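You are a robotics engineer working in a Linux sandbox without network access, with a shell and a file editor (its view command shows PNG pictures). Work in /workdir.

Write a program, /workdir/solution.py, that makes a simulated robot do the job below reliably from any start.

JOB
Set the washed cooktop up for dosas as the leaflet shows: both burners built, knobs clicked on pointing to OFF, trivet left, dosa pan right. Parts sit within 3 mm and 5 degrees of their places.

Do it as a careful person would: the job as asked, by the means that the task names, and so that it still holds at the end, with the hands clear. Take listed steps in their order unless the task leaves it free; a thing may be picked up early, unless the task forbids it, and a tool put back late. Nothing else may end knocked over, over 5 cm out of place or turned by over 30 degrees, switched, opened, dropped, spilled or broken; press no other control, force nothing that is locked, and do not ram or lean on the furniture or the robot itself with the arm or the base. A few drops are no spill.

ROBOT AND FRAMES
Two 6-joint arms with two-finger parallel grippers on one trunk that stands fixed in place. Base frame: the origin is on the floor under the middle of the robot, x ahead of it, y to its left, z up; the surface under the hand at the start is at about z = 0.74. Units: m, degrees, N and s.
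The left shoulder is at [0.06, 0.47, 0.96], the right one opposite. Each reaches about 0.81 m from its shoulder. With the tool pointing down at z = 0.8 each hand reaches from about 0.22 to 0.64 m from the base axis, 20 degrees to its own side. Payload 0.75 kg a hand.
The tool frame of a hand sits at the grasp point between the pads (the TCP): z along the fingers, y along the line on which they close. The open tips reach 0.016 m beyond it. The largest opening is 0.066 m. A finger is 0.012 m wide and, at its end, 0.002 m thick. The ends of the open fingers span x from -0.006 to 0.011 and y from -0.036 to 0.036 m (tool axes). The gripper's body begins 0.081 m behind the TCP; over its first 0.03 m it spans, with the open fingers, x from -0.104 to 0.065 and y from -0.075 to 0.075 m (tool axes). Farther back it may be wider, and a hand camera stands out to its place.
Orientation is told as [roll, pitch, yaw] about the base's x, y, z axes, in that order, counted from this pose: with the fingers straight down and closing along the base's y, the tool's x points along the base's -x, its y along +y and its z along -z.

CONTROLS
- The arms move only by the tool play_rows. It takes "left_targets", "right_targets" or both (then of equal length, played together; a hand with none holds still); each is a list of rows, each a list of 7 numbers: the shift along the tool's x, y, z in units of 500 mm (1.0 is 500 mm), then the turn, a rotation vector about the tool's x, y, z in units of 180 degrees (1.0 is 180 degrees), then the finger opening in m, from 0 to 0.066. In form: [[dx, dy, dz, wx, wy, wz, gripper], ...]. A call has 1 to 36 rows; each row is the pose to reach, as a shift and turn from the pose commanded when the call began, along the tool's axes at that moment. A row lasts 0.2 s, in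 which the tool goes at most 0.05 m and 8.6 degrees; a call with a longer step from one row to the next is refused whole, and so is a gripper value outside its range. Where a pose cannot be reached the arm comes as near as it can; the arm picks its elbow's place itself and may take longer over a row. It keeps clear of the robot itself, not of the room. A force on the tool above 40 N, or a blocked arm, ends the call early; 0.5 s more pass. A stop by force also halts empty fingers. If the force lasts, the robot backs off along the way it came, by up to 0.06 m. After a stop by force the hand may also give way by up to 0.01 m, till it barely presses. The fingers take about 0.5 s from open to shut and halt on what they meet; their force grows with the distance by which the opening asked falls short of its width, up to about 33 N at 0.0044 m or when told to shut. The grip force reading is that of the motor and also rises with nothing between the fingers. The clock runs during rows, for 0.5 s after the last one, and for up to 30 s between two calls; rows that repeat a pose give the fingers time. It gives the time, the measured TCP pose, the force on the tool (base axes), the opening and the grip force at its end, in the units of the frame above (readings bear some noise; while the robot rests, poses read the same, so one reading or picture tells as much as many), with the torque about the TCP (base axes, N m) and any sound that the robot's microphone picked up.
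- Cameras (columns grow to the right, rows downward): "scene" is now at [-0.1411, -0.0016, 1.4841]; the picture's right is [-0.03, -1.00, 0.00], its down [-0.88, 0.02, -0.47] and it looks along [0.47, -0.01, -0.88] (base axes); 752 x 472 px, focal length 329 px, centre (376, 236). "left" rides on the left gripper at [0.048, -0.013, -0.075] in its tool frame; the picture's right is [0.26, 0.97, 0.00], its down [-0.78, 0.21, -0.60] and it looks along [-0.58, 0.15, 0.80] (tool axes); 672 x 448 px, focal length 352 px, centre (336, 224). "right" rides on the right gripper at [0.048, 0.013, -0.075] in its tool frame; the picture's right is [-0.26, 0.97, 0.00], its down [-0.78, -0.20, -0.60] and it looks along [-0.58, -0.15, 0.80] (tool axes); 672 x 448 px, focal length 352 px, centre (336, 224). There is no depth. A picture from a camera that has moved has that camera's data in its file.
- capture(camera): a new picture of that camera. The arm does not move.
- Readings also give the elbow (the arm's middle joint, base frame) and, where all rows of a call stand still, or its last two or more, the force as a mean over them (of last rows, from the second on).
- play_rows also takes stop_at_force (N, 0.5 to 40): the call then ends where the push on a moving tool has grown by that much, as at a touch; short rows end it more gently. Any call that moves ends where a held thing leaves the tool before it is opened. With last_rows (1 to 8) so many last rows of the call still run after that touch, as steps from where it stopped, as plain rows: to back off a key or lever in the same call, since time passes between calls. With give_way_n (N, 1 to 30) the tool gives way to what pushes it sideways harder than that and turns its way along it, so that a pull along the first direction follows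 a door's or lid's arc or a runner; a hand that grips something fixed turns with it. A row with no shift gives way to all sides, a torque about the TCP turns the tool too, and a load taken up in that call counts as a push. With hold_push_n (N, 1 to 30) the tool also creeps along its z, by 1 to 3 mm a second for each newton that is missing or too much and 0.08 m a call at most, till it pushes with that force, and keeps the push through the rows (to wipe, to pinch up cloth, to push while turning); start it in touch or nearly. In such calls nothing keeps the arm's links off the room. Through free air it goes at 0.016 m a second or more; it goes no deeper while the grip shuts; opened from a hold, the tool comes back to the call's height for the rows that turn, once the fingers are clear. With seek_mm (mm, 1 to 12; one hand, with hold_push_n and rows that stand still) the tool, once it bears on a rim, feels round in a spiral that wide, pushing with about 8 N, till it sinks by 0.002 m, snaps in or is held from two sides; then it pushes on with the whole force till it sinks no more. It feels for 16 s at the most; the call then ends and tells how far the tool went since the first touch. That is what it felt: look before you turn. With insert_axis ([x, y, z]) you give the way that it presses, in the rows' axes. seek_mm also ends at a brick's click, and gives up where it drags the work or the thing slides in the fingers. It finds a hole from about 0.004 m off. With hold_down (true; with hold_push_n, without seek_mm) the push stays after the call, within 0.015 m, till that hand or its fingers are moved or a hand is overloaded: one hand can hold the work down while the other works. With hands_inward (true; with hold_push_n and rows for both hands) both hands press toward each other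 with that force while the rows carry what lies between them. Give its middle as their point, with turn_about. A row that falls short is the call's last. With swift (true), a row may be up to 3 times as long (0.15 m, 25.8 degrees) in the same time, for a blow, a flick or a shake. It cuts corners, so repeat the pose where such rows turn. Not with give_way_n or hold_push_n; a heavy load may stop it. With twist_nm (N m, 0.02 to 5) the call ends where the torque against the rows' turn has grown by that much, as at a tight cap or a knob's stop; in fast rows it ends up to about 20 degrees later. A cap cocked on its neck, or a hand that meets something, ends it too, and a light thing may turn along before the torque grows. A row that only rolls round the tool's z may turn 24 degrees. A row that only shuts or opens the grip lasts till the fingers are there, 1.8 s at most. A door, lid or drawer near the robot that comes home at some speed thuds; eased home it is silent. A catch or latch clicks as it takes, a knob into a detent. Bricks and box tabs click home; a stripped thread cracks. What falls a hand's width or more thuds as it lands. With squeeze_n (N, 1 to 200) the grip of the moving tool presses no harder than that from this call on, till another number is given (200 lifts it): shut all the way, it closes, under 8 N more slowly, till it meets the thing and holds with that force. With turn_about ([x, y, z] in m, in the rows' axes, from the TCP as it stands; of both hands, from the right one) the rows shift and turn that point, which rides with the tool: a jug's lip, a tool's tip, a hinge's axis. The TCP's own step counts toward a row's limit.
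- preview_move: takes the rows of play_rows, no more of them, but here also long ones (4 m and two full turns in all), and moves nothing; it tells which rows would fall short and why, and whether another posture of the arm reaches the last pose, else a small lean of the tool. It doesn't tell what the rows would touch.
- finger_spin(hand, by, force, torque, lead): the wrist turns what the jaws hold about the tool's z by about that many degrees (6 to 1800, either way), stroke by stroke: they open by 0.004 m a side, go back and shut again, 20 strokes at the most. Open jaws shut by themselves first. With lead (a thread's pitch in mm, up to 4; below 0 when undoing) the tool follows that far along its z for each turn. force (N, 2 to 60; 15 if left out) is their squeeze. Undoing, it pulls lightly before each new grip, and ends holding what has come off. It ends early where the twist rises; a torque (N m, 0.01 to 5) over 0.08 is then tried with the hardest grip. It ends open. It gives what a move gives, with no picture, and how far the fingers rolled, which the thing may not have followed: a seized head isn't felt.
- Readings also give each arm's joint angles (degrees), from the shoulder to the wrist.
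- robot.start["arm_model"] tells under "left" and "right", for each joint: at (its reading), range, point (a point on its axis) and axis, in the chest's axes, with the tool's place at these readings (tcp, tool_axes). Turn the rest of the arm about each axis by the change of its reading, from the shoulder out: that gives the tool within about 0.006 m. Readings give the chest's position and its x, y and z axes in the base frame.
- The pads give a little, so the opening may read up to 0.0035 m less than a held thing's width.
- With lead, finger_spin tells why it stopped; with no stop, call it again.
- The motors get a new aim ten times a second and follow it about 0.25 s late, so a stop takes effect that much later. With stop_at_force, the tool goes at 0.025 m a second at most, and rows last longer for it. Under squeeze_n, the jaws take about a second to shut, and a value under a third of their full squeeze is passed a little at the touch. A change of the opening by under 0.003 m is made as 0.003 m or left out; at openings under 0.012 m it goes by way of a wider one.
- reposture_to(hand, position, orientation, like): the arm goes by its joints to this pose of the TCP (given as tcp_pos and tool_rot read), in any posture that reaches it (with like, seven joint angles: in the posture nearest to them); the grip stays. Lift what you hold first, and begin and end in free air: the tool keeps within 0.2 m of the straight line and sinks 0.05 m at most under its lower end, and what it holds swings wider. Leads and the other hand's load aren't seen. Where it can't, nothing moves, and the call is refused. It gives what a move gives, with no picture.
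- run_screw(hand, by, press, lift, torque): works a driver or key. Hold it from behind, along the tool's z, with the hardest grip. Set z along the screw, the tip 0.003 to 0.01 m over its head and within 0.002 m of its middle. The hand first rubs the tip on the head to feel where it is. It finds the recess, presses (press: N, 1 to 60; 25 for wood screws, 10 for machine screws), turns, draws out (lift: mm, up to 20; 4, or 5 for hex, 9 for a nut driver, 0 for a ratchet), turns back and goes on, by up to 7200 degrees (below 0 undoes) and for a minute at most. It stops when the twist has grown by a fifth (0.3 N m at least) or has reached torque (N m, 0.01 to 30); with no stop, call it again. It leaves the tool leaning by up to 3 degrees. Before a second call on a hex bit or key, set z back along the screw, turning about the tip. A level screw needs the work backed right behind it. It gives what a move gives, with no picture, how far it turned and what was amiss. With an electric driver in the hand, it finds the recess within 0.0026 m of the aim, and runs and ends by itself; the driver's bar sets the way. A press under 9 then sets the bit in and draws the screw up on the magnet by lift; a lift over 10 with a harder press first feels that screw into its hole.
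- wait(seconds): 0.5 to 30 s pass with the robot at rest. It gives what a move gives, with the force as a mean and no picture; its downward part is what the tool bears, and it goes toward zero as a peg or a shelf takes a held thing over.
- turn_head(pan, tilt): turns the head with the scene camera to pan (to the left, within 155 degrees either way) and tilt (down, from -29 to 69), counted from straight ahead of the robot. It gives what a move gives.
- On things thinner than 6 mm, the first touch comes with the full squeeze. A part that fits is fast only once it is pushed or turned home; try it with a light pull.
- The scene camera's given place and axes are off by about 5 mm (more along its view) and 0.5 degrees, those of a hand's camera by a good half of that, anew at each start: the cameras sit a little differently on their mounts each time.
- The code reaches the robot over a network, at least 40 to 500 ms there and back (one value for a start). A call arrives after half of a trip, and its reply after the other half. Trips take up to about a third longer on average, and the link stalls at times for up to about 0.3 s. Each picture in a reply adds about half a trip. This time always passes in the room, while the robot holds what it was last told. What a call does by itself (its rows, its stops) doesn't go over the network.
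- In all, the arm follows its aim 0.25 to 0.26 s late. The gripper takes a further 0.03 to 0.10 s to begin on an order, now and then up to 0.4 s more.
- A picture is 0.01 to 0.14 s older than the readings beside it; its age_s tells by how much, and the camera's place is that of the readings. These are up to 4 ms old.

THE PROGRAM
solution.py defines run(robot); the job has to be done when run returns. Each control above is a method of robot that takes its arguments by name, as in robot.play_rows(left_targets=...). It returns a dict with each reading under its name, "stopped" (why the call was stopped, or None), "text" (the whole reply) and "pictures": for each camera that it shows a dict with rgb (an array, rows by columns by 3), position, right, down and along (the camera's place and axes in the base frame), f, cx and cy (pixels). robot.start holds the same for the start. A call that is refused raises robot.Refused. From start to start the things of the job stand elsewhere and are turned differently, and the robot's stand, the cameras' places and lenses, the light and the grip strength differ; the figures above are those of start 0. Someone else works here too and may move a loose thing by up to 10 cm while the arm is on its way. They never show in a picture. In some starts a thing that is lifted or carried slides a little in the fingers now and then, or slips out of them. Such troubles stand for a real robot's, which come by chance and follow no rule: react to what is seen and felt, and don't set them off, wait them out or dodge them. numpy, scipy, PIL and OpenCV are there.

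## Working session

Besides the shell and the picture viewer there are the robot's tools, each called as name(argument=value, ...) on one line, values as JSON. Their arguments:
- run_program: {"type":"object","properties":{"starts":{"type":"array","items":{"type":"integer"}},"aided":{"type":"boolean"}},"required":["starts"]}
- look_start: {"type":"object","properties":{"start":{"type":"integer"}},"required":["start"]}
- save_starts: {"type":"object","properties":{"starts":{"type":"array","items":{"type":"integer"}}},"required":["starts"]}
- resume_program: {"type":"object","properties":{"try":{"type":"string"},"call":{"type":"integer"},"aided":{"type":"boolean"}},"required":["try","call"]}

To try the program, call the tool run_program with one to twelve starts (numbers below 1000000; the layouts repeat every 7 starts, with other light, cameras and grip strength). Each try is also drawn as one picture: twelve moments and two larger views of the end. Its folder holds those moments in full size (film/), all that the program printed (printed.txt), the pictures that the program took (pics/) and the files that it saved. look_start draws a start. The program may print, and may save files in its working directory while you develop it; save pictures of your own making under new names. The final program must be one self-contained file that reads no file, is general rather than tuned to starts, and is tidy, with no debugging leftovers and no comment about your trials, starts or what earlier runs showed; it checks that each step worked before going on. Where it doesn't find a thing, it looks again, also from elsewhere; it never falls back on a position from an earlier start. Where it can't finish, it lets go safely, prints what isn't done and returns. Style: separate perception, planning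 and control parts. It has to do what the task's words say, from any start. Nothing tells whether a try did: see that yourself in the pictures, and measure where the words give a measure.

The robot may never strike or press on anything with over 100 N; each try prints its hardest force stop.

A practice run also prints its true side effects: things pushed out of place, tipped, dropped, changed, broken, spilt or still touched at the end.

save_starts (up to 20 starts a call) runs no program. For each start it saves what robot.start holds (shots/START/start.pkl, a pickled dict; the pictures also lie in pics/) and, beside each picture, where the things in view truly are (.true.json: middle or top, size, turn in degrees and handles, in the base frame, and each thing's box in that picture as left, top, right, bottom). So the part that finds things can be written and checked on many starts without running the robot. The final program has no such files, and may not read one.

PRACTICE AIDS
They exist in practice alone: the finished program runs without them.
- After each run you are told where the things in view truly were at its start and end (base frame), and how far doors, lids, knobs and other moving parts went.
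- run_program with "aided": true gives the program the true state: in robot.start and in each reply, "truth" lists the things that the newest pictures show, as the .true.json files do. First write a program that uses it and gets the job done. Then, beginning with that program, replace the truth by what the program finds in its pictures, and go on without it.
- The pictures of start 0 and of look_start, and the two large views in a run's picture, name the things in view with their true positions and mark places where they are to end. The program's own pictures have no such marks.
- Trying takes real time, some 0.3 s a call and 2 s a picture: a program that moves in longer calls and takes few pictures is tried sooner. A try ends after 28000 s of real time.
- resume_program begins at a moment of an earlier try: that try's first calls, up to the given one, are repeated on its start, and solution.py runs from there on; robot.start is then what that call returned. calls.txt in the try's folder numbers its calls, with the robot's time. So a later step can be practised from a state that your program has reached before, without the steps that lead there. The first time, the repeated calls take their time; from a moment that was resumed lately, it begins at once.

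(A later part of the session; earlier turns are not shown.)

```bash
cd /workdir; sed -n '95,240p' runs/061_start5/log.txt | cut -c1-210 | grep -v "by hands\|by left" | head -120
```

```text
[482 1192s]   fit left dosa pan  OK sup 0.759 len 96 sur 0.627 [-0.11 -0.27  0.57 -0.24  0.04 -0.12] sd [0.84 0.59 0.36 0.13 0.15 0.31]
[483 1192s]   fit scene cooktop  OK sup 0.583 len 87 sur 0.0978 [ 0.01 -0.01 -0.01  0.    0.   -0.  ] sd [0.36 0.22 0.37 0.07 0.08 0.07]
[483 1192s]   fit scene dosa pan  OK sup 0.589 len 104 sur 0.291 [ 0.17  0.01 -0.06  0.04 -0.03 -0.04] sd [0.55 0.53 0.52 0.18 0.19 0.27]
[483 1192s] TRUTH by scene Pan [ 588. -186.  879.] z [865. 893.] yaw -66 tilt 0 | est-true [-1.95 -1.39  3.32] dyaw 0.549 lean 0.147
[483 1192s] miss 0 [ 1.09  0.92  1.67  0.08  0.09 -0.25]
[484 1195s]   borne left 5.4 [1.19 0.2  5.79] [0.05 0.47 0.02] [-7.9, 15.3, -7.5] [ 59.  59.  43. -40.  36. -45.] [ 0.29 -0.1   0.03 -0.45  0.07 -0.17]
[484 1195s]   borne right 4.1 [1.04 0.19 3.89] [-0.4  -0.04 -0.45] [1.1, -1.2, -4.4] [ -2.  47.  92. 123.  65. -61.] [ 0.06 -0.1   0.25 -0.03 -0.05  0.62]
[485 1195s]   fit left dosa pan  OK sup 0.756 len 95 sur 0.392 [ 0.1  -0.33  0.07 -0.1   0.09 -0.12] sd [0.85 0.56 0.33 0.13 0.16 0.35]
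[486 1195s]   fit scene cooktop  OK sup 0.598 len 87 sur 0.0787 [ 0.   -0.01 -0.01 -0.   -0.   -0.  ] sd [0.35 0.21 0.36 0.07 0.08 0.07]
[486 1195s]   fit scene dosa pan  OK sup 0.606 len 104 sur 0.379 [ 0.03  0.16 -0.    0.05 -0.02  0.02] sd [0.54 0.51 0.5  0.18 0.18 0.28]
[486 1195s] TRUTH by scene Pan [ 588. -185.  880.] z [865. 894.] yaw -65 tilt 0 | est-true [-2.17 -1.71  2.89] dyaw -0.304 lean 0.657
[486 1195s] miss 0 [ 0.27  1.04  2.24  0.25  0.58 -0.1 ]
[487 1198s]   borne left 5.4 [1.4  0.39 6.43] [ 0.1   0.53 -0.03] [0.3, 2.7, -7.9] [ 59.  59.  43. -41.  36. -44.] [ 0.29 -0.1   0.03 -0.45  0.07 -0.17]
[487 1198s]   borne right 4.1 [ 0.92 -0.35  4.43] [-0.46 -0.12  0.23] [-1.4, -0.9, -4.4] [ -2.  47.  92. 123.  65. -61.] [ 0.06 -0.1   0.25 -0.03 -0.05  0.62]
[488 1198s]   fit left dosa pan  OK sup 0.759 len 96 sur 0.531 [ 0.14 -0.35 -0.26 -0.21 -0.14  0.15] sd [0.9  0.58 0.33 0.13 0.16 0.36]
[489 1198s]   fit scene cooktop  OK sup 0.559 len 87 sur 0.149 [-0.01 -0.01 -0.02 -0.   -0.    0.  ] sd [0.34 0.21 0.36 0.07 0.08 0.07]
[489 1198s]   fit scene dosa pan  OK sup 0.615 len 104 sur 0.206 [ 0.07  0.06 -0.05  0.03 -0.01 -0.03] sd [0.55 0.52 0.5  0.18 0.18 0.29]
[489 1198s] TRUTH by scene Pan [ 588. -186.  879.] z [866. 892.] yaw -65 tilt 0 | est-true [-2.11 -0.98  3.14] dyaw -0.257 lean 0.403
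[489 1198s] miss 0 [ 0.58  0.95  1.48  0.08  0.37 -0.05]
[489 1198s] miss 0 [ 0.58  0.95  1.48  0.08  0.37 -0.05]
[491 1202s] TRUTH weight Pan [ 588. -186.  879.] z [866. 892.] yaw -65 tilt 0 | est-true [-2.01 -0.83  2.9 ] dyaw -0.277 lean 0.355
[492 1202s] TRUTH rest Pan [ 588. -186.  879.] z [866. 892.] yaw -65 tilt 0 | est-true [-2.01 -0.83  2.9 ] dyaw -0.277 lean 0.355
[494 1207s]   short [ 0.13 -0.02 -0.37  0.26  0.35 -0.38] [ 1 -1  1 -1 -1  1] bias [0. 0. 0. 0. 0. 0.] fr [-0.04 -0.04 -0.2  -0.08 -0.02 -0.16]
[495 1210s]   short [ 0.07 -0.42  0.24  0.13  0.48 -0.05] [-1 -1  1 -1  1 -1] bias [0. 0. 0. 0. 0. 0.] fr [ 0.11 -0.06 -0.2   0.02 -0.04 -0.02]
[496 1218s]   short [-0.19  0.    0.37 -0.03 -0.07  0.4 ] [-1 -1  1  1  1  1] bias [ 0.03 -0.   -0.07  0.05  0.07 -0.08] fr [-0.02 -0.04 -0.2  -0.11 -0.05 -0.2 ]
[497 1225s]   short [-0.04 -0.03 -0.55 -0.05  0.5   0.07] [ 1 -1  1 -1 -1  1] bias [ 0.01 -0.08  0.05  0.03  0.1  -0.01] fr [ 0.1  -0.01 -0.17  0.01  0.01 -0.02]
[498 1225s]   fit right cooktop  OK sup 0.745 len 145 sur 0.272 [ 0.   -0.1  -0.15 -0.02  0.01  0.  ] sd [0.14 0.24 0.31 0.08 0.09 0.05]
[498 1225s]   fit right dosa pan  OK sup 0.88 len 309 sur 1.16 [ 1.59  1.68 -0.14  0.31  0.4  -0.41] sd [0.16 0.08 0.13 0.17 0.24 0.05]
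[498 1225s] MISFIT right dosa pan [ 1.96  2.74 -0.09] lean 0.467 yaw -0.448
[498 1225s] TRUTH left Pan [ 588. -185.  879.] z [866. 892.] yaw -65 tilt 0 | est-true [ 0.09 -2.6   1.56] dyaw -0.683 lean 0.499
[499 1233s]   short [ 0.2  -0.17 -0.2  -0.02  0.05  0.21] [-1  1 -1  1  1 -1] bias [ 0.   -0.09 -0.1   0.01  0.2   0.  ] fr [ 0.1  -0.01 -0.2   0.01 -0.04 -0.01]
[500 1233s]   fit right dosa pan  OK sup 0.697 len 86 sur 0.892 [ 0.12 -0.08 -0.27  0.18  0.08 -0.01] sd [0.49 0.79 0.44 0.14 0.17 0.19]
[501 1236s]   short [-0.17 -0.03  0.01 -0.05  0.2  -0.17] [ 1  1 -1  1 -1  1] bias [ 0.05 -0.12 -0.14  0.01  0.21  0.05] fr [ 0.08 -0.03 -0.18  0.01 -0.04 -0.03]
[502 1236s]   fit right dosa pan  OK sup 0.549 len 119 sur 1.49 [-0.04 -0.03  0.17  0.17 -0.14  0.02] sd [0.4  0.73 0.27 0.09 0.11 0.19]
[502 1236s]   settle [ 0.04  1.3  -1.29  0.07  0.44  0.02]
[503 1239s] at ear [-0.57 -0.05 -0.23  0.2  -0.1   0.21]
[504 1241s] ear gap 4.1
[505 1248s]   short [ 0.14  0.14  0.09 -1.   -0.26  0.68] [ 1  1  1 -1 -1  1] bias [-0.01 -0.    0.    0.05  0.06  0.  ] fr [-0.01 -0.04 -0.16 -0.11 -0.06 -0.16]
[506 1250s]   short [ 0.12  0.12  0.11 -0.04 -0.13  0.1 ] [ 1  1  0 -1 -1  1] bias [ 0.02  0.03  0.02 -0.56  0.    0.29] fr [ 0.01 -0.03 -0.15 -0.06 -0.03 -0.11]
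[507 1250s]   fit left dosa pan  OK sup 0.736 len 151 sur 2.36 [ 0.   -0.18  0.23 -0.26 -0.35  0.13] sd [0.44 0.18 0.12 0.07 0.06 0.09]
[507 1250s] TRUTH join Pan [ 588. -185.  879.] z [866. 892.] yaw -65 tilt 0 | est-true [ 0.03 -2.42  1.39] dyaw -0.648 lean 0.49
[508 1253s]   short [-0.05 -0.    0.1  -0.13 -0.5   0.46] [-1  1 -1  1  1 -1] bias [ 0.04  0.05  0.02 -0.56 -0.02  0.31] fr [ 0.02 -0.01 -0.15 -0.06 -0.02 -0.1 ]
[508 1253s]   settle [ 0.09  0.92 -0.2   0.51 -0.1   0.09]
[509 1255s] at rim [ 0.02 -0.78  0.09  0.09 -0.13 -0.14]
[510 1257s] rim gap 6.5
[511 1257s]   fit left dosa pan  OK sup 0.769 len 97 sur 0.74 [ 0.42 -0.01 -0.42 -0.13 -0.13  0.12] sd [0.67 0.29 0.12 0.1  0.07 0.15]
[512 1257s]   fit scene cooktop  OK sup 0.604 len 87 sur 0.151 [-0.02  0.01 -0.01 -0.01 -0.    0.  ] sd [0.34 0.2  0.35 0.07 0.08 0.07]
[512 1257s]   fit scene dosa pan  OK sup 0.565 len 104 sur 0.448 [-0.31  0.07 -0.08  0.01  0.01  0.03] sd [0.53 0.46 0.46 0.17 0.15 0.18]
[512 1257s] TRUTH by scene Pan [ 588. -185.  879.] z [866. 892.] yaw -65 tilt 0 | est-true [ 0.12 -2.46  1.09] dyaw -0.494 lean 0.331
[514 1261s] TRUTH weight Pan [ 588. -185.  879.] z [865. 893.] yaw -65 tilt 0 | est-true [ 0.05 -2.51  1.53] dyaw -0.364 lean 0.532
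[515 1264s]   short [-0.04 -0.72 -0.15  1.2   0.37 -1.28] [ 0 -1  0  1  1 -1] bias [ 0.03  0.05  0.04 -0.59 -0.12  0.4 ] fr [ 0.02 -0.01 -0.16 -0.07 -0.07 -0.15]
[515 1264s]   short [-0.1  -0.14  0.28 -0.09 -0.41  0.75] [ 0 -1  1 -1 -1  1] bias [ 0.01 -0.13 -0.14  0.    0.25  0.01] fr [ 0.06 -0.03 -0.18  0.   -0.06 -0.05]
[515 1264s]   borne left 5.4 [-0.09  0.29 -8.38] [-0.    0.05  0.08] [6.1, -9.5, -12.1] [ 57.  56.  51. -42.  25. -41.] [ 0.03 -0.27  0.04  0.21 -0.05 -0.48]
[515 1264s]   borne right 4.4 [0.34 1.42 1.63] [-0.5   0.21 -0.81] [-1.8, 0.0, -5.2] [ -0.  45.  95. 129.  63. -66.] [ 0.01 -0.16 -0.08 -0.02  0.17  0.36]
[516 1264s]   fit left dosa pan  OK sup 0.797 len 94 sur 0.485 [ 0.46 -0.02  0.06 -0.13 -0.05 -0.15] sd [0.51 0.22 0.12 0.1  0.06 0.12]
[517 1264s]   fit scene cooktop  OK sup 0.604 len 88 sur 0.0942 [-0.01  0.   -0.   -0.   -0.   -0.  ] sd [0.33 0.2  0.34 0.07 0.08 0.07]
[517 1264s]   fit scene dosa pan  OK sup 0.643 len 106 sur 0.516 [-0.27  0.17  0.02  0.01  0.    0.03] sd [0.47 0.42 0.44 0.17 0.14 0.16]
[517 1264s] TRUTH by scene Pan [ 588. -185.  883.] z [861. 905.] yaw -65 tilt 3 | est-true [ 0.27 -1.73  1.48] dyaw -0.202 lean 2.5
[518 1267s]   short [ 0.19 -0.89  0.43  0.34  0.37 -0.05] [ 0 -1  0  1  1 -1] bias [ 0.03 -0.27  0.04  0.21 -0.05 -0.48] fr [ 0.02  0.04 -0.16 -0.02 -0.03 -0.1 ]
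[518 1267s]   short [ 0.03  0.1   0.2  -0.02 -0.13  0.36] [-1  0  1 -1  1  1] bias [ 0.01 -0.16 -0.08 -0.02  0.17  0.36] fr [ 0.06 -0.02 -0.15  0.01 -0.01  0.  ]
[518 1267s]   borne left 5.4 [ 2.27  0.3  -6.86] [-1.29 -0.68  0.31] [11.4, -18.4, -11.1] [ 57.  55.  51. -37.  26. -45.] [ 0.03 -0.75  0.04  0.28  0.02 -0.49]
[518 1267s]   borne right 4.8 [ 0.9  -0.23  2.63] [-0.33 -0.   -0.56] [0.6, 0.5, -6.9] [ -0.  45.  95. 128.  63. -64.] [ 0.02 -0.16 -0.04 -0.02  0.14  0.44]
[519 1267s]   fit left dosa pan  OK sup 0.79 len 95 sur 0.264 [-0.13 -0.07  0.03 -0.05  0.07 -0.15] sd [0.49 0.21 0.12 0.1  0.06 0.11]
[520 1267s]   fit scene cooktop  OK sup 0.661 len 88 sur 0.0751 [-0.01  0.   -0.   -0.    0.    0.  ] sd [0.32 0.2  0.33 0.07 0.08 0.06]
[520 1267s]   fit scene dosa pan  OK sup 0.619 len 106 sur 0.264 [-0.05  0.02  0.06  0.03 -0.02 -0.  ] sd [0.46 0.42 0.44 0.17 0.14 0.16]
[520 1267s] TRUTH by scene Pan [ 587. -185.  882.] z [862. 903.] yaw -65 tilt 2 | est-true [-0.44 -1.68  1.87] dyaw -0.495 lean 2.16
[520 1267s] miss 6 [ 1.1   1.74 -2.77  0.72 -2.04 -0.45]
[521 1270s]   short [ 0.2  -0.74  0.31  0.28  0.08 -0.23] [ 0 -1  0  1  1 -1] bias [ 0.03 -0.75  0.04  0.28  0.02 -0.49] fr [ 0.02  0.09 -0.16  0.01  0.   -0.09]
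[521 1270s]   short [-0.13  0.1   0.3   0.06  0.08  0.65] [-1  1 -1 -1  1  1] bias [ 0.02 -0.16 -0.04 -0.02  0.14  0.44] fr [ 0.05 -0.02 -0.13  0.02 -0.03  0.04]
[521 1270s]   borne left 5.1 [ 2.31  1.44 -6.62] [-1.45 -0.64  0.06] [12.5, -20.0, -12.7] [ 57.  55.  51. -35.  26. -47.] [ 0.03 -1.1   0.04  0.33  0.04 -0.54]
[521 1270s]   borne right 4.8 [0.94 1.42 2.38] [-0.18  0.14 -0.96] [2.9, 1.2, -5.7] [ -0.  45.  95. 128.  63. -62.] [-0.01 -0.14  0.02 -0.01  0.16  0.68]
[522 1270s]   fit left dosa pan  OK sup 0.774 len 94 sur 0.339 [ 0.26  0.19  0.03 -0.22 -0.06  0.04] sd [0.52 0.21 0.14 0.1  0.06 0.11]
[523 1270s]   fit scene cooktop  OK sup 0.666 len 88 sur 0.0712 [-0.01 -0.    0.01 -0.    0.   -0.  ] sd [0.32 0.2  0.32 0.07 0.08 0.06]
[523 1270s]   fit scene dosa pan  OK sup 0.58 len 106 sur 0.314 [-0.14  0.01 -0.06  0.02  0.01  0.  ] sd [0.47 0.42 0.43 0.17 0.14 0.16]
[523 1270s] TRUTH by scene Pan [ 587. -184.  882.] z [862. 902.] yaw -65 tilt 2 | est-true [-0.1  -1.39  1.78] dyaw -0.247 lean 2.1
[523 1270s] miss 6 [ 0.08  2.52 -2.85  0.4  -2.06 -0.2 ]
[524 1274s] STOP play_rows stopped in row 10 (left hand): the force on the tool passed its limit at 40 N (the readings are from after the stop); the commanded pose is now the measured one
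[527 1278s]   short [ 0.2  -0.42 -0.29  0.49  0.41 -0.15] [ 1 -1  0 -1  1  0] bias [ 0.03 -1.1   0.04  0.33  0.04 -0.54] fr [ 0.02  0.14 -0.16  0.04  0.01 -0.07]
[527 1278s]   short [-0.05  0.04  0.09  0.16 -0.05  0.2 ] [-1 -1  0  1  1  1] bias [-0.01 -0.14  0.02 -0.01  0.16  0.68] fr [ 0.07 -0.01 -0.16  0.01 -0.02  0.09]
[527 1278s]   borne left 5.1 [ 1.61  1.96 -6.21] [-1.54 -0.71  0.39] [12.9, -21.1, -14.5] [ 57.  55.  51. -34.  27. -50.] [ 0.07 -1.18  0.04  0.43  0.12 -0.54]
[527 1278s]   borne right 5.1 [-0.16  0.94  0.83] [-0.06  0.2  -0.36] [3.8, -0.9, -6.5] [ -0.  46.  95. 127.  64. -61.] [-0.02 -0.13  0.02  0.02  0.15  0.72]
[528 1278s]   fit left dosa pan  OK sup 0.781 len 94 sur 0.493 [-0.06 -0.01 -0.48  0.33  0.02  0.09] sd [0.52 0.21 0.14 0.1  0.06 0.1 ]
[529 1278s]   fit scene cooktop  OK sup 0.658 len 88 sur 0.0749 [-0.   -0.    0.01 -0.    0.   -0.  ] sd [0.31 0.19 0.32 0.07 0.08 0.06]
[529 1278s]   fit scene dosa pan  OK sup 0.591 len 106 sur 0.334 [-0.16  0.05 -0.    0.02 -0.01  0.01] sd [0.47 0.41 0.43 0.16 0.14 0.16]
[529 1278s] TRUTH by scene Pan [ 586. -183.  882.] z [863. 901.] yaw -65 tilt 2 | est-true [-0.26 -2.23  0.99] dyaw -0.4 lean 1.77
[529 1278s] miss 6 [-0.67  1.64 -3.66  0.87 -1.55 -0.35]
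[530 1281s]   short [ 0.14 -0.62  0.55 -0.35 -0.41  0.39] [ 0 -1  0  1 -1 -1] bias [ 0.07 -1.18  0.04  0.43  0.12 -0.54] fr [ 0.04  0.18 -0.16 -0.01  0.05 -0.07]
[530 1281s]   short [-0.05  0.08  0.06  0.03 -0.09  0.03] [-1  0 -1 -1  0  1] bias [-0.02 -0.13  0.02  0.02  0.15  0.72] fr [ 0.07 -0.01 -0.16  0.03 -0.02  0.11]
[530 1281s]   borne left 5.1 [ 1.58  1.24 -4.79] [-1.46 -0.67  0.05] [12.9, -18.9, -14.1] [ 56.  55.  50. -32.  27. -52.] [ 0.07 -1.4   0.04  0.36  0.04 -0.46]
[530 1281s]   borne right 5.4 [-0.01  0.75  1.41] [-0.15  0.13 -0.15] [3.8, 0.1, -7.2] [ -1.  46.  94. 127.  64. -59.] [-0.03 -0.13  0.03  0.03  0.15  0.73]
[531 1281s]   fit left dosa pan  OK sup 0.775 len 94 sur 0.449 [ 0.31  0.03  0.33  0.02  0.08 -0.11] sd [0.52 0.21 0.14 0.1  0.06 0.11]
[532 1281s]   fit scene cooktop  OK sup 0.658 len 88 sur 0.0795 [-0.01 -0.    0.   -0.    0.   -0.  ] sd [0.31 0.19 0.31 0.07 0.08 0.06]
[532 1281s]   fit scene dosa pan  OK sup 0.559 len 106 sur 0.265 [-0.13  0.03 -0.    0.02  0.01 -0.  ] sd [0.47 0.41 0.42 0.16 0.14 0.15]
[532 1281s] TRUTH by scene Pan [ 586. -184.  883.] z [866. 901.] yaw -65 tilt 1 | est-true [-0.03 -1.98  1.73] dyaw -0.511 lean 1.37
[532 1281s] miss 6 [ 0.05  1.44 -1.91  0.42 -1.3  -0.47]
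[533 1284s]   short [ 0.17 -0.35  0.22 -0.5  -0.26  0.44] [ 1 -1  0  1  1 -1] bias [ 0.07 -1.4   0.04  0.36  0.04 -0.46] fr [ 0.04  0.23 -0.16 -0.04  0.09 -0.11]
[533 1284s]   short [-0.06 -0.07 -0.07 -0.04  0.01  0.28] [-1  1 -1 -1  1  1] bias [-0.03 -0.13  0.03  0.03  0.15  0.73] fr [ 0.08 -0.01 -0.17  0.02 -0.02  0.11]
[533 1284s]   borne left 5.1 [ 1.26  1.62 -3.83] [-0.97 -0.54 -0.04] [11.6, -19.2, -15.8] [ 56.  55.  50. -30.  27. -52.] [ 0.1  -1.47  0.04  0.26 -0.01 -0.37]
[533 1284s]   borne right 5.4 [-0.43  0.56 -1.12] [ 0.09  0.02 -0.16] [2.0, -0.3, -8.7] [ -1.  46.  94. 126.  64. -57.] [-0.04 -0.14  0.01  0.02  0.15  0.78]
[534 1284s]   fit left dosa pan  OK sup 0.778 len 93 sur 0.369 [ 0.03 -0.38  0.04  0.08 -0.03  0.06] sd [0.51 0.22 0.13 0.1  0.06 0.11]
[535 1284s]   fit scene cooktop  OK sup 0.657 len 88 sur 0.0728 [-0.01 -0.   -0.    0.    0.   -0.  ] sd [0.31 0.19 0.31 0.07 0.08 0.06]
[535 1284s]   fit scene dosa pan  OK sup 0.544 len 105 sur 0.448 [-0.18  0.11  0.06  0.03  0.    0.  ] sd [0.47 0.4  0.41 0.16 0.14 0.16]
[535 1284s] TRUTH by scene Pan [ 586. -184.  883.] z [867. 898.] yaw -65 tilt 1 | est-true [-0.77 -1.71  0.98] dyaw -0.442 lean 0.671
[535 1284s] miss 6 [-0.65  0.82 -2.67  0.16 -0.65 -0.4 ]
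[536 1288s]   borne left 5.4 [0.67 1.39 3.33] [-0.97 -0.3  -0.08] [-0.1, 2.1, -12.2] [ 57.  55.  50. -31.  27. -51.] [ 0.1  -1.47  0.04  0.26 -0.01 -0.37]
[536 1288s]   borne right 5.4 [-0.59  0.02  1.18] [-0.2   0.01 -0.06] [0.9, 0.4, -6.8] [ -1.  47.  93. 126.  65. -57.] [-0.04 -0.14  0.01  0.02  0.15  0.78]
[537 1288s]   fit left dosa pan  OK sup 0.787 len 94 sur 0.17 [ 0.1  -0.1   0.01 -0.11 -0.02  0.04] sd [0.52 0.23 0.12 0.1  0.06 0.11]
[538 1288s]   fit scene cooktop  OK sup 0.662 len 88 sur 0.0668 [-0.01 -0.   -0.    0.    0.   -0.  ] sd [0.3  0.19 0.31 0.07 0.07 0.06]
[538 1288s]   fit scene dosa pan  OK sup 0.517 len 104 sur 0.394 [-0.21  0.08 -0.   -0.    0.01  0.  ] sd [0.47 0.39 0.4  0.16 0.13 0.16]
[538 1288s] TRUTH by scene Pan [ 585. -184.  880.] z [865. 895.] yaw -65 tilt 1 | est-true [ 0.08 -1.97  1.66] dyaw -0.414 lean 0.514
[538 1288s] miss 0 [-0.75  0.51  1.01 -0.11  0.5  -0.37]
[538 1288s] miss 0 [-0.75  0.51  1.01 -0.11  0.5  -0.37]
[540 1292s] TRUTH weight Pan [ 584. -183.  879.] z [866. 892.] yaw -65 tilt 0 | est-true [-0.1  -1.41  1.04] dyaw -0.351 lean 0.0999
[541 1292s] TRUTH rest Pan [ 584. -183.  879.] z [866. 892.] yaw -65 tilt 0 | est-true [-0.1  -1.41  1.04] dyaw -0.351 lean 0.0999
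[543 1296s]   short [ 0.06  0.29 -0.06 -0.14 -0.03 -0.22] [ 1 -1  1 -1 -1  1] bias [0. 0. 0. 0. 0. 0.] fr [ 0.06  0.26 -0.16 -0.09  0.07 -0.15]
[544 1300s]   short [ 0.03 -0.49 -0.    0.31  0.15  0.24] [-1 -1  1 -1  1 -1] bias [0. 0. 0. 0. 0. 0.] fr [ 0.09 -0.02 -0.16  0.03 -0.02  0.14]
[545 1307s]   short [-0.46  0.08  0.25  0.24  0.03 -0.11] [-1 -1  1  1  1  1] bias [ 0.01  0.06 -0.01 -0.03 -0.01 -0.04] fr [ 0.07  0.23 -0.17 -0.08  0.07 -0.17]
[546 1314s]   short [-0.01  0.18  0.67 -0.09 -0.83 -0.09] [ 1 -1  1 -1 -1  1] bias [ 0.01 -0.1  -0.    0.06  0.03  0.05] fr [ 0.08  0.03 -0.16 -0.   -0.01  0.12]
[547 1314s]   fit right cooktop  OK sup 0.771 len 153 sur 0.336 [ 0.21 -0.2  -0.1  -0.04 -0.02 -0.02] sd [0.13 0.22 0.3  0.08 0.09 0.05]
[547 1314s]   fit right dosa pan  OK sup 0.88 len 304 sur 0.886 [ 0.18  0.16 -0.11  0.35  0.4  -0.05] sd [0.16 0.08 0.14 0.18 0.26 0.05]
```

```bash
cd /workdir; cat dev/p5_world.py dev/p6_search.py
```

```text
from p4_shapes import *  #dev

# ======================================================================================
# Perception 3: one Kalman filter for the poses of the things and the errors of arms and cameras.
# ======================================================================================

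FIT_FLOOR = spread(0.15, 0.05)


def leeway(shape, shift_mm, lean_deg, yaw_deg):
    """The spread of a part's pose; a round part's yaw doesn't matter."""
    return spread(shift_mm, (lean_deg, lean_deg, yaw_deg if shape.period else 0.05))


def slack(held, shift_mm, turn_deg):
    """The spread of a held part's pose, from how it may shift and turn about the fingertips, in tool axes."""
    return carry_spread(spread(shift_mm, turn_deg), inverse(held) @ pose((0.004, 0, 0.008))) + FIT_FLOOR


class HeadCamera:
    name, least_merit = "scene", 1.3
    prior = spread((5, 5, 8), 0.5)

    def __init__(self):
        self.errors = np.zeros(6)

    def viewpoint(self, picture, errors):
        return picture.camera @ nudge(errors)


class Hand:
    """Where a hand and its camera truly are. `errors` holds the joints' zero offsets, the flex of shoulder
    and elbow, fixed nudges of the arm's foot and tool, and a nudge that only holds near the present posture."""
    least_merit = 1.15
    FOOT, TOOL, LOCAL = slice(8, 14), slice(14, 20), slice(20, 26)
    LOCAL_SPREAD = spread(0.45, 0.15)
    prior = block_diag(np.diag([1.5, 1.3, 1.3, 2.5, 2.5, 3.2, 0.25, 0.3]) ** 2,
                       spread((3, 3, 2), 0.1), spread(0.8, 0.25), LOCAL_SPREAD)

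    def __init__(self, name, start):
        self.name, self.side = name, SIDES[name]
        self.linkage = Linkage(self.side, np.add(start["chest position"], start["arm_model"][name]["point"][1]))
        self.told_mount = inverse(read_tool(start, name)) @ Picture(start["pictures"][name]).camera
        self.mount = nominal_mount(self.side)
        self.errors = np.zeros(len(self.prior))
        self.last_joints = np.zeros(6)

    def offsets(self, joints, errors):
        return errors[:6] + np.r_[0, errors[6:8], 0, 0, 0] * gravity_sag(joints)

    def tool(self, joints, errors=None):
        errors = self.errors if errors is None else errors
        ideal = self.linkage.tool(joints + self.offsets(joints, errors))
        return nudge(errors[self.FOOT]) @ ideal @ nudge(errors[self.TOOL] + errors[self.LOCAL])

    def joints_for(self, tool):
        """The joint readings at which the hand truly has this pose."""
        foot, tip = nudge(self.errors[self.FOOT]), nudge(self.errors[self.TOOL] + self.errors[self.LOCAL])
        ideal = self.linkage.joints(inverse(foot) @ tool @ inverse(tip))
        return ideal - self.offsets(ideal, self.errors)

    def joints_in(self, picture):
        return self.linkage.joints(picture.camera @ inverse(self.told_mount))

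    def viewpoint(self, picture, errors):
        return self.tool(self.joints_in(picture), errors) @ self.mount

    def find_mount(self, pictures, gap):
        """Fits the camera's seat to the fingers, which stay dark while the background changes."""
        backdrop = pictures[0].with_pixels(np.percentile([picture.rgb for picture in pictures], 80, axis=0))
        expected = inverse(nominal_mount(self.side))
        covariance = carry_spread(MOUNT_SPREAD, inverse(expected))
        fit = locate(backdrop, Fingers(gap), expected, covariance, count=6)
        for _ in range(2):
            fit = refine(backdrop, Fingers(gap), fit.pose, expected, covariance, reaches=(8, 5, 3, 2, 1.5, 1.5))
        log("mount", self.name, fit.support, difference(inverse(expected), inverse(fit.pose)) / U6)  #dev
        if fit.support > 0.6:
            self.mount = inverse(fit.pose)
        return fit.support > 0.6


def read_tool(readings, name):
    rotation = Rotation.from_euler("xyz", readings[name + "_tool_rot"], degrees=True).as_matrix()
    return pose(readings[name + "_tcp_pos"], rotation @ FINGERS_DOWN)


@dataclass(eq=False)
class Thing:
    """`pose` is in the base frame (None while unknown), but in the tool frame while a hand holds it."""
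    shape: object
    pose: np.ndarray = None
    holder: Hand = None
    prior = np.zeros((6, 6))


@dataclass
class View:
    picture: Picture
    camera: object
    gap: float = 0.0

    @property
    def eye(self):
        return self.camera.viewpoint(self.picture, self.camera.errors)


class World:
    def __init__(self, start, shapes):
        self.head = HeadCamera()
        self.hands = {name: Hand(name, start) for name in SIDES}
        self.cooktop = Thing(Cooktop())
        self.parts = [Thing(shape) for shape in shapes]
        self.cameras = [self.head, *self.hands.values()]
        members = self.cameras + [self.cooktop] + self.parts
        ends = np.cumsum([len(member.prior) for member in members])
        self.span = {member: np.arange(end - len(member.prior), end) for member, end in zip(members, ends)}
        self.covariance = block_diag(*(member.prior for member in members))

    @property
    def table_height(self):
        return self.cooktop.pose[2, 3] - Cooktop.ABOVE_TABLE

    def put(self, thing, where, covariance, holder=None):
        """Starts a thing's estimate afresh. That of a free part is relative to the cooktop."""
        thing.pose, thing.holder = where, holder
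        own, cooktop = self.span[thing], self.span[self.cooktop]
        free = holder is None and thing is not self.cooktop
        tie = adjoint(inverse(where) @ self.cooktop.pose) if free else np.zeros((6, 6))
        self.covariance[own, :] = tie @ self.covariance[cooktop, :]
        self.covariance[:, own] = self.covariance[:, cooktop] @ tie.T
        self.loosen(thing, covariance)

    def loosen(self, thing, covariance):
        self.covariance[np.ix_(self.span[thing], self.span[thing])] += covariance

    def fade_local_error(self, hand, joints):
        kept = np.exp(-np.abs(joints - hand.last_joints).max() / 30)
        hand.last_joints = joints
        hand.errors[hand.LOCAL] *= kept
        local = self.span[hand][hand.LOCAL]
        self.covariance[local, :] *= kept
        self.covariance[:, local] *= kept
        self.covariance[np.ix_(local, local)] += (1 - kept ** 2) * hand.LOCAL_SPREAD

    def view(self, picture, camera, gap=0.0):
        if camera is not self.head:
            self.fade_local_error(camera, camera.joints_in(picture))
            picture.blocked = widened(Fingers(gap).cover(picture, inverse(camera.mount)), 4)
        return View(picture, camera, gap)

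    def relative(self, view, thing, errors):
        """The thing's pose in the camera's frame."""
        if thing.holder is not None:
            return inverse(thing.holder.mount) @ thing.pose
        return inverse(view.camera.viewpoint(view.picture, errors)) @ thing.pose

    def predict(self, view, thing):
        """Where the thing should show, how sure that is, and how it depends on the filter's state."""
        errors = view.camera.errors
        expected = self.relative(view, thing, errors)
        slopes = np.zeros((6, len(self.covariance)))
        slopes[:, self.span[thing]] = np.eye(6)
        if thing.holder is None:
            for index, step in zip(self.span[view.camera], np.eye(len(errors)) * 1e-5):
                slopes[:, index] = difference(expected, self.relative(view, thing, errors + step)) / 1e-5
        return expected, slopes @ self.covariance @ slopes.T + FIT_FLOOR, slopes

    def hidden(self, view, top, counts):
        """The pixels where the robot, or one of the things that count, may cover what ends at the height `top`."""
        mask, from_base = np.zeros_like(view.picture.blocked), inverse(view.eye)
        for other in filter(counts, [self.cooktop] + self.parts):
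            if other.pose is None or other.holder not in (None, view.camera):
                continue
            placed = other.pose if other.holder is None else view.eye @ inverse(other.holder.mount) @ other.pose
            for hull in other.shape.hulls:
                points = apply(placed, hull)
                if points[:, 2].max() > top - 0.002 and not (other is self.cooktop and top > placed[2, 3] - 0.02):
                    paint_hull(mask, view.picture, apply(from_base, points))
        if top < PLATFORM[0, 2] - 0.01:
            paint_hull(mask, view.picture, apply(from_base, PLATFORM))
        return widened(mask, 2) | view.picture.blocked

    def share_in_sight(self, view, thing):
        """How much of the thing's outline the picture should show."""
        expected = self.relative(view, thing, view.camera.errors)
        if expected[2, 3] < 0.02:
            return 0.0
        outline = thing.shape.outline(inverse(expected)[:3, 3])
        return len(Trace(view.picture, outline, expected, self.mask_for(view, thing)).pixels) / max(len(outline), 1)

    def mask_for(self, view, thing):
        expected = self.relative(view, thing, view.camera.errors)
        return self.hidden(view, (view.eye @ expected)[2, 3] + thing.shape.height, lambda other: other is not thing)

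    def match(self, view, thing):
        """How well the thing's outline fits the picture, without taking anything in."""
        return locate(view.picture, thing.shape, *self.predict(view, thing)[:2], self.mask_for(view, thing)).merit

    def observe(self, view, thing, strictness=1.0):
        """Looks for the thing where it is expected and, if it shows there, takes in what is seen."""
        expected, covariance, slopes = self.predict(view, thing)
        mask = self.mask_for(view, thing)
        fit = locate(view.picture, thing.shape, expected, covariance, mask)
        good = fit.support >= strictness * thing.shape.least_support and fit.length >= 12 and fit.surprise < 5.5
        log_fit(self, view, thing, expected, fit, mask, good)  #dev
        if not good:
            return None
        if fit.surprise > 0.5 and norm(difference(expected, fit.pose)[:3]) > 5 * MM:
            self.correct(self.covariance @ slopes.T @ np.linalg.solve(covariance, difference(expected, fit.pose)))
            expected, covariance, slopes = self.predict(view, thing)
            fit = refine(view.picture, thing.shape, fit.pose, expected, covariance, mask, (2, 1.5))
        gain = self.covariance @ slopes.T @ np.linalg.inv(covariance)
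        self.correct(gain @ difference(expected, fit.pose))
        self.covariance -= gain @ (covariance - fit.covariance) @ gain.T
        self.covariance = (self.covariance + self.covariance.T) / 2
        return fit

    def correct(self, step):
        for camera in self.cameras:
            camera.errors += step[self.span[camera]]
        for thing in [self.cooktop] + self.parts:
            if thing.pose is not None:
                thing.pose = thing.pose @ nudge(step[self.span[thing]])
from p5_world import *  #dev

# ======================================================================================
# Perception 4: searching a picture for parts whose place isn't known.
# ======================================================================================

TABLE_X, TABLE_Y, TILE = (0.15, 0.95), (-0.8, 0.7), 0.1


@dataclass
class Sighting:
    shape: Part
    pose: np.ndarray
    merit: float


def floors(world, points):
    """The height of the table or the cooktop at these points."""
    x, y, _ = apply(inverse(world.cooktop.pose), points).T
    on_top = (Cooktop.FRONT < x) & (x < Cooktop.BACK) & (np.abs(y) < Cooktop.HALF_WIDTH)
    return world.table_height + on_top * Cooktop.ABOVE_TABLE


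def scan_tile(world, view, shape, middle, mask):
    """The best-matching (score, pose) of a shape within one tile of the table or the cooktop."""
    picture, from_base = view.picture, inverse(view.eye)
    pixel_size = norm(apply(from_base, middle)) / picture.focal
    radius = int(np.clip(np.rint(3.2 * MM / pixel_size), 1, 5))
    steps = np.linspace(-TILE / 2, TILE / 2, int(TILE / (1.5 * radius * pixel_size)) + 2)
    places = middle + block(steps, steps, (0,))
    places = places[np.abs(floors(world, places) - middle[2]) < MM]
    places = places[picture.shows(picture.project(apply(from_base, places)), picture.blocked * 0, border=-60)]
    best = (0.0, None)
    for yaw in shape.scan_turns if len(places) else ():
        placed = from_base @ flat_pose(*middle, yaw)
        trace = Trace(picture, shape.outline(inverse(placed)[:3, 3]), placed, whole=True, most=90)
        if len(trace.pixels) < 8:
            continue
        pixels = picture.project(np.float32(trace.points) + np.float32((places - middle) @ from_base[:3, :3].T)[:, None])
        seen = picture.shows(pixels, mask) * trace.weight / trace.weight.sum()
        scores = (edge_strength(picture, trace, pixels, radius) * seen).sum(1) / np.maximum(seen.sum(1), 0.7)
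        if scores.max() > best[0]:
            best = (scores.max(), flat_pose(*places[scores.argmax()], yaw))
    return best


def sight(view, shape, near, mask):
    """Fits the shape close to a pose, whichever way it is turned."""
    covariance = spread((4, 4, 2), (0.6, 0.6, 8 if shape.period else 0.1))
    fits = [locate(view.picture, shape, inverse(view.eye) @ near @ flat_pose(0, 0, 0, yaw), covariance, mask, count=2)
            for yaw in range(0, shape.period or 1, 30)]
    fit = max(fits, key=lambda fit: fit.merit)
    whole = Trace(view.picture, shape.outline(inverse(fit.pose)[:3, 3]), fit.pose, whole=True).weight.sum()
    found = view.eye @ fit.pose
    merit = fit.support * min(fit.length / (0.6 * whole + 1e-6), 1) / shape.least_support
    return Sighting(shape, flat_pose(*found[:2, 3], near[2, 3], yaw_of(found)), merit)


def search(world, view, shape, near=None, reach=0.17, count=4):
    """Sightings of a shape anywhere in the picture, or within `reach` of a point."""
    tiles = block(np.arange(*TABLE_X, TILE), np.arange(*TABLE_Y, TILE), (0,)) + [TILE / 2, TILE / 2, 0]
    if near is not None:
        tiles = tiles[np.hypot(*(tiles - near)[:, :2].T) < reach + TILE / 2]
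    levels = {height: world.hidden(view, height + shape.height, lambda thing: thing is world.cooktop)
              for height in (world.table_height, world.cooktop.pose[2, 3])}
    peaks = [(*scan_tile(world, view, shape, tile + height * UP, mask), mask)
             for tile in tiles for height, mask in levels.items()
             if norm(tile + height * UP - view.eye[:3, 3]) < 14 * shape.radius + 0.6]
    tried, sightings = [], []
    for score, where, mask in sorted(peaks, key=lambda peak: -peak[0]):
        if score < 0.2 or len(tried) == count or taken(world, shape, where):
            continue
        if all(norm((where - other)[:3, 3]) > 0.015 for other in tried):
            found = sight(view, shape, where, mask)
            tried.append(found.pose)
            log("  sighting", shape.name, found.pose[:3, 3] / MM, score, found.merit)  #dev
            rivals = {type(part.shape): part.shape for part in world.parts
                      if 0.7 < part.shape.radius / shape.radius < 1.4 and type(part.shape) is not type(shape)}
            if found.merit >= view.camera.least_merit and all(
                    sight(view, rival, found.pose, mask).merit < found.merit for rival in rivals.values()):
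                sightings.append(found)
    return sorted(sightings, key=lambda sighting: -sighting.merit)


def taken(world, shape, where):
    """Whether a known part already lies there."""
    return any(norm((part.pose - where)[:2, 3]) < 0.55 * (part.shape.radius + shape.radius)
               and (type(part.shape) is type(shape) or abs(part.pose[2, 3] - where[2, 3]) < 0.004)
               for part in world.parts if part.pose is not None and part.holder is None)


def discover(world, view, near=None):
    """Searches a picture for the parts that are missing."""
    for kind in dict.fromkeys(type(part.shape) for part in world.parts if part.pose is None):
        missing = [part for part in world.parts if part.pose is None and type(part.shape) is kind]
        for sighting in search(world, view, missing[0].shape, near, count=2 + len(missing)):
            if missing and not taken(world, sighting.shape, sighting.pose):
                world.put(missing[0], sighting.pose, leeway(sighting.shape, (8, 8, 1.5), 0.4, 4))
                if world.observe(view, missing[0]):
                    log("found", sighting.shape.name, missing[0].pose[:3, 3] / MM, yaw_of(missing[0].pose), sighting.merit)  #dev
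                    missing.pop(0)
                else:
                    missing[0].pose = None
```

```bash
cd /workdir; cat dev/devlog.py dev/lq; cat dev/p8_grips.py
```

```text
import numpy as np, pickle, time, cv2, os
np.set_printoptions(suppress=True,linewidth=220,precision=2)
U6=np.r_[[.001]*3,[np.pi/180]*3]
S=dict(f=None,calls=[],n=0,t=0,fits=0,draw=False,stdout=False,keep=False,start=None)
def fmt(a): return '%.3g'%a if isinstance(a,(float,np.floating)) and abs(a)<100 else '%.0f'%a if isinstance(a,(float,np.floating)) else str(a)
def log(*a):
    s='[%d %.0fs] '%(S['n'],S['t'])+' '.join(map(fmt,a))
    if S['stdout']: print(s)
    if S['f']: S['f'].write(s+'\n'); S['f'].flush()
def log_call(name,k,r):
    S['n']+=1; S['t']=r.get('time_s',S['t'])
    if S['keep']: S['calls'].append((name,k,r))
    if 'truth' in r: S['truth']=r['truth']
    if r.get('stopped'): log('STOP',name,r['stopped'])
    for l in r.get('text','').split('\n'):
        if any(w in l.lower() for w in ('sound','heard','click','thud','short','microph')): log('  >',l[:200])
def log_save():
    if S['keep']: pickle.dump(S['calls'],open('log.pkl','wb'))
    if 'obs' in S: pickle.dump(S['obs'],open('obs.pkl','wb'))
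def log_fit(world,view,thing,expected,fit,mask,good):
    from p0_geometry import difference
    log('  fit',view.camera.name,thing.shape.name,'held' if thing.holder else '','OK' if good else 'BAD','sup',fit.support,'len',round(fit.length),'sur',fit.surprise,difference(expected,fit.pose)/U6,'sd',np.sqrt(np.diag(fit.covariance))/U6)
    if thing.shape.name=='dosa pan' and S['draw']: S.setdefault('obs',[]).append(dict(n=S['n'],rgb=view.picture.rgb,f=view.picture.focal,c=view.picture.centre,expected=expected,pose=fit.pose,mask=mask,eye=view.eye,cam=view.camera.name,truth=S.get('truth'),cook=world.cooktop.pose.copy()))
    if S['draw']:
        from viz import overlay
        t0=time.process_time()
        os.makedirs('fits',exist_ok=True); a=overlay(view.picture,[(thing.shape,fit.pose,mask)],1.5)
        cv2.imwrite('fits/%03d_%s%s.jpg'%(S['n'],thing.shape.name.replace(' ','_'),'' if good else '_BAD'),a[:,:,::-1])
NAMES={'Cup':'burner cup','Tray':'washed drip tray','Crown':'brass burner crown','Support':'washed pan support','Trivet':'washed trivet','Pan':'washed dosa pan','Knob':'cooktop knob'}
def log_truth(crew,part,label):
    if 'truth' not in S: return
    from p0_geometry import apply,yaw_of,lean_of,wrap
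    P=part.pose
    if part.holder is not None: P=[a for a in crew.arms if a.hand is part.holder][0].tool@P
    kind=type(part.shape).__name__; c=apply(P,(0,0,part.shape.height/2))
    T=[t for t in S['truth'] if t['name']==NAMES[kind]]
    if not T: return log('TRUTH',label,'not in view')
    t=min(T,key=lambda t:np.linalg.norm(c-t['centre'])); yaw=t['yaw']+(90 if kind=='Knob' else 0)
    if 'off' in S and part.holder is not None:
        from p0_geometry import inverse
        T=inverse(P@inverse(part.pose)); log('INHAND',label,'true',apply(T,np.array(t['centre'])+S['off'])*1000,'est',apply(T,c)*1000)
    if label=='before': S['off']=c-t['centre']
    log('TRUTH',label,kind,np.array(t['centre'])*1000,'z',np.array(t['foot_top_z'])*1000,'yaw',yaw,'tilt',t['tilt'],'| est-true',(c-t['centre'])*1000,'dyaw',wrap(yaw_of(P)-yaw,part.shape.period) if part.shape.period else 0,'lean',lean_of(P))

def checkpoint(crew):
    if not S['keep']: return
    r=crew.link.robot; crew.link.robot=None; rd=crew.link.readings; crew.link.readings={k:v for k,v in rd.items() if k!='pictures'}
    pickle.dump((S['n'],crew),open('state_%03d.pkl'%S['n'],'wb')); crew.link.robot=r; crew.link.readings=rd; log('CHECKPOINT',S['n'])
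def resumed(robot,run,n):
    import glob
    S['n'],crew=pickle.load(open(glob.glob('/workdir/runs/'+run+'*')[0]+'/state_%03d.pkl'%n,'rb')); crew.link.robot=robot; return crew

def log_misfit(c,place):
    from p0_geometry import inverse,yaw_of,lean_of,wrap
    m=inverse(c.world.cooktop.pose@place.seat)@place.part.pose; p=place.kind.period
    log('MISFIT',place.name,m[:3,3]*1000,'lean',lean_of(m),'yaw',wrap(yaw_of(m),p) if p else 0); log_truth(c,place.part,'left')
#!/bin/bash
# lq RUN : brief
grep -h "=====\|MISFIT\|SETBACK\|MISSING\|STOP\|TRUTH left\|press\|Error\|CHECKP\|  >\|GIVE\|REPORT" /workdir/runs/$1*/log.txt | sed 's/ z \[[^]]*\]//; s/|.*//; s/drip //; s/burner //; s/ goal.*//' | awk '/TRUTH left/{sub(/.*TRUTH left [A-Za-z]* /,""); printf " T %s",$0; next} /CHECKP/{printf " #%s",$NF; next} {printf "\n%s",$0} END{print ""}' | cut -c1-${3:-170} | tail -${2:-100}
from p7_paths import *  #dev

# ======================================================================================
# Planning 2: which hand takes a part, how, and where it puts it.
# ======================================================================================

HALF_TIP = 0.0048
NEAR, FAR = 0.04, 0.12  # how far the hand stands back from a grip to look at the part


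@dataclass
class Grip:
    """Tool poses in a part's frame: those it goes through in `taking` the part, the one it has while `holding` it,
    and those for `leaving` it, from the first touch on. It holds at the gap `width`; it comes and goes with `opening`."""
    taking: list
    holding: np.ndarray
    leaving: list
    width: float
    opening: float
    cost: float

    def turned(self, angle):
        spin = flat_pose(0, 0, 0, angle)
        return replace(self, taking=[spin @ tool for tool in self.taking], holding=spin @ self.holding,
                       leaving=[spin @ tool for tool in self.leaving])


def backed(tool, distance):
    return shifted(tool, -distance * tool[:3, 2])


def grips(point, heading, width, opening, tilts, lean=0.0, depth=0.0, cost=0.0):
    """Grips across `heading`, tilted about the closing line and leaning along it; lengths in mm.
    The fingertips go `depth` past the point or, with no depth, down to its height."""
    found = []
    for tilt in tilts:
        for spin in (0, 180):
            axes = rot_z(heading) @ rot_x(lean) @ tool_facing(0, tilt, spin)
            tip = np.multiply(point, MM) + (depth * MM * axes[:, 2] if depth else HALF_TIP * abs(axes[2, 0]) * UP)
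            tool = pose(tip - axes @ FINGERTIP, axes)
            found.append(Grip([tool], tool, [tool], width * MM, opening * MM, cost + (tilt / 25) ** 2))
    return found


def tray_grips(spin):
    """A tray's inner lip lies flat on the table. Rocking about the inner fingertip raises that side of the tray and
    works the lip up the pad. A tray hangs square to the fingers, so a hand that has to tilt to reach its place
    lands it on one edge and lets it swing flat between the fingers."""
    def raising(x, z, angle):
        return hinge(np.array([x, 0, z]) * MM, rot_y(-angle))

    def taking(tilt):
        tool = grips((68, 0, 0), 90, 43, 52, (tilt,))[spin].holding
        return [raising(46.5, 0, angle) @ tool for angle in np.linspace(0, 23, 7)]

    def leaving(tilt):
        lip, rim, edge = apply(landed, np.array([(46.5, 0, 2), (89.5, 0, 10.5), (0, -87 * np.sign(tilt), 9)]) * MM)
        swings = [hinge(lip, turn(unit(rim - lip) * angle * DEG)) for angle in np.linspace(tilt, 0, 5 if tilt else 1)]
        creep = np.array([0, 0.11 * MM * tilt, 0])
        return [shifted(swings[0] @ landed @ holding, edge - apply(swing, edge) - creep) for swing in swings]

    holding = grips((66.5, 0, 7), 90, 43, 52, (0,), lean=-17, depth=11.2)[spin].holding @ pose((1.5 * MM, 0, 0))
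    landed = raising(-88, 12, 3.5)
    takings = [(taking(tilt), (tilt / 7) ** 2) for tilt in (0, -5, 5, -10, 10)]
    leavings = [(leaving(tilt), (tilt / 20) ** 2) for tilt in range(-30, 31, 5)]
    return [Grip(take, holding, leave, 43 * MM, 52 * MM, first + last)
            for take, first in takings for leave, last in leavings]


GRIPS = {
    Cup: grips((0, 0, 55), 0, 57.4, 66, range(0, 41, 5), depth=10),
    Crown: grips((0, 0, 0.5), 0, 56.8, 66, range(0, 36, 5)),
    Knob: grips((0, 0, 20.5), 0, 12, 24, range(-24, 25, 8)) + [
        grip for heading in range(0, 180, 15) for grip in grips((0, 0, 2), heading, 42, 54, (-20, 0, 20), cost=6)],
    Tray: tray_grips(0) + tray_grips(1),
    Support: grips((71, 0, 24), 90, 53.5, 66, range(-30, 31, 6), depth=13),
    Trivet: [grip for point, heading in (((48.2, -7, 0.5), 90), ((-48.4, -6, 0.5), 90), ((0, 42.7, 0.5), 0),
                                         ((0, -42.8, 0.5), 0))
             for grip in grips(point, heading, 17, 29, range(-24, 25, 8))],
}


# The open fingers go down on either side of the cup, into the tray's hole, and push its lip to and fro.
CENTRING = [replace(grip, taking=[grip.holding, shifted(grip.holding, (0.018, 0, 0))])
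            for grip in grips((3, 0, -6.5), 0, 66, 66, range(0, 46, 5))]


def centring_stroke(tool, way):
    """How far the open fingers go this way until they touch the lip of a tray that sits in the frame's middle."""
    points = apply(tool, finger_points(OPEN, np.linspace(0, 0.3, 35)))
    points = points[points[:, 2] < max(Tray.LIP_TOP, points[:, 2].min() + MM)]
    aside = points @ np.cross(way, UP)
    return (np.sqrt(np.maximum(Tray.HOLE ** 2 - aside ** 2, 0)) - points @ way).min()


def room(relief, tool, opening):
    """How near the gripper comes to anything, but for its fingertips to what lies under them."""
    body, fingers = apply(tool, BODY), apply(tool, finger_points(opening))
    for berth in (0.0175, 0.0125, 0.0075, 0.005, 0.0025):
        if relief.above(body, berth).min() > berth and relief.above(fingers, berth).min() > -0.008:
            return berth
    return 0.0


def posture_cost(joints):
    """Prefers postures far from the joints' ends and with a bent elbow, which is the steadier."""
    margin = joint_margin(joints)
    return np.inf if margin < 1 else (max(12 - margin, 0) / 6) ** 2 + (max(58 - joints[2], 0) / 14) ** 2


def stance_cost(hand, relief, tools, opening):
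    """How awkward it is to come to the first of these tool poses and to leave from the last; infinite if impossible."""
    cost = posture_cost(hand.joints_for(tools[0]))
    if np.isfinite(cost):
        cost = (cost + posture_cost(hand.joints_for(shifted(tools[-1], 0.04 * UP)))) / 2
    if not np.isfinite(cost):
        return np.inf
    tools = [backed(tools[0], NEAR), backed(tools[0], NEAR / 2), *tools[:-2:3], *tools[-2:]]
    leg = leg_through(hand, tools)
    if leg is None or min(map(joint_margin, leg)) < 0:
        return np.inf
    least = min(room(relief, tool, opening) for tool in tools)
    return cost + (0.01 / least) ** 2 if least else np.inf


@dataclass
class Move:
    hand: Hand
    grip: Grip
    goal: np.ndarray
    cost: float


class Stances:
    """For a part's pose: the cheapest of its like turns for each hand and grip, as (cost, turn)."""

    def __init__(self, relief, shape, part_pose):
        self.relief, self.shape, self.pose, self.known = relief, shape, part_pose, {}
        self.eased = shifted(part_pose, way_out(relief, shape, part_pose))

    def cost(self, hand, grip, tools):
        placed = [*(self.pose @ tools), self.eased @ tools[-1]]
        return stance_cost(hand, self.relief, placed, grip.opening)

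    def best(self, hand, grip, taking):
        tools = grip.taking if taking else grip.leaving[::-1]
        key = (hand, np.array(tools).tobytes())
            self.known[key] = min((self.cost(hand, grip, flat_pose(0, 0, 0, angle) @ tools), angle)
                                  for angle in range(0, 360, self.shape.period or 10))


def best_move(hands, source, target):
    """The cheapest way to bring a part from one pose to another with a single grip."""
    best = Move(None, None, None, np.inf)
    for hand in hands:
        if max(norm(end.pose[:3, 3] - hand.linkage.shoulder) for end in (source, target)) > 0.85:
            continue
        for grip in GRIPS[type(source.shape)]:
            leaving, last_turn = target.best(hand, grip, taking=False)
            if grip.cost + leaving < best.cost:
                taking, first_turn = source.best(hand, grip, taking=True)
                if grip.cost + leaving + taking < best.cost:
                    goal = target.pose @ flat_pose(0, 0, 0, last_turn - first_turn)
                    best = Move(hand, grip.turned(first_turn), goal, grip.cost + leaving + taking)
    return best


def plan_move(world, part, goal, stopovers, detour=6.0):
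    """The next move toward the goal: straight there, or to a stopover for another grip or the other hand."""
    relief, hands = Relief(world, [part]), world.hands.values()
    source, target = (Stances(relief, part.shape, end) for end in (part.pose, goal))
    best = best_move(hands, source, target)
    for stopover in stopovers if best.cost > detour + 4 else ():
        middle = Stances(relief, part.shape, stopover)
        first = best_move(hands, source, middle)
        if first.cost + detour < best.cost:
            cost = first.cost + detour + best_move(hands, middle, target).cost
            best = replace(first, cost=cost) if cost < best.cost else best
    return best if np.isfinite(best.cost) else None


def plan_adjustment(world, part, goal):
    """The best hand and grip for shifting a part that already lies close to its goal."""
    kind = type(part.shape)
    stances = Stances(Relief(world, world.parts), part.shape, goal) if kind is Tray else Stances(
        Relief(world, [part]), part.shape, part.pose)
    turned = yaw_of(inverse(goal) @ part.pose)
    like, moves = turned - wrap(turned, kind.period) if kind.period else 0, []
    for hand in world.hands.values():
        for grip in CENTRING if kind is Tray else GRIPS[kind]:
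            cost, angle = stances.best(hand, grip, taking=True)
            moves.append(Move(hand, grip.turned(angle), goal @ flat_pose(0, 0, 0, like), grip.cost + cost))
    return min((move for move in moves if np.isfinite(move.cost)), key=lambda move: move.cost, default=None)
```

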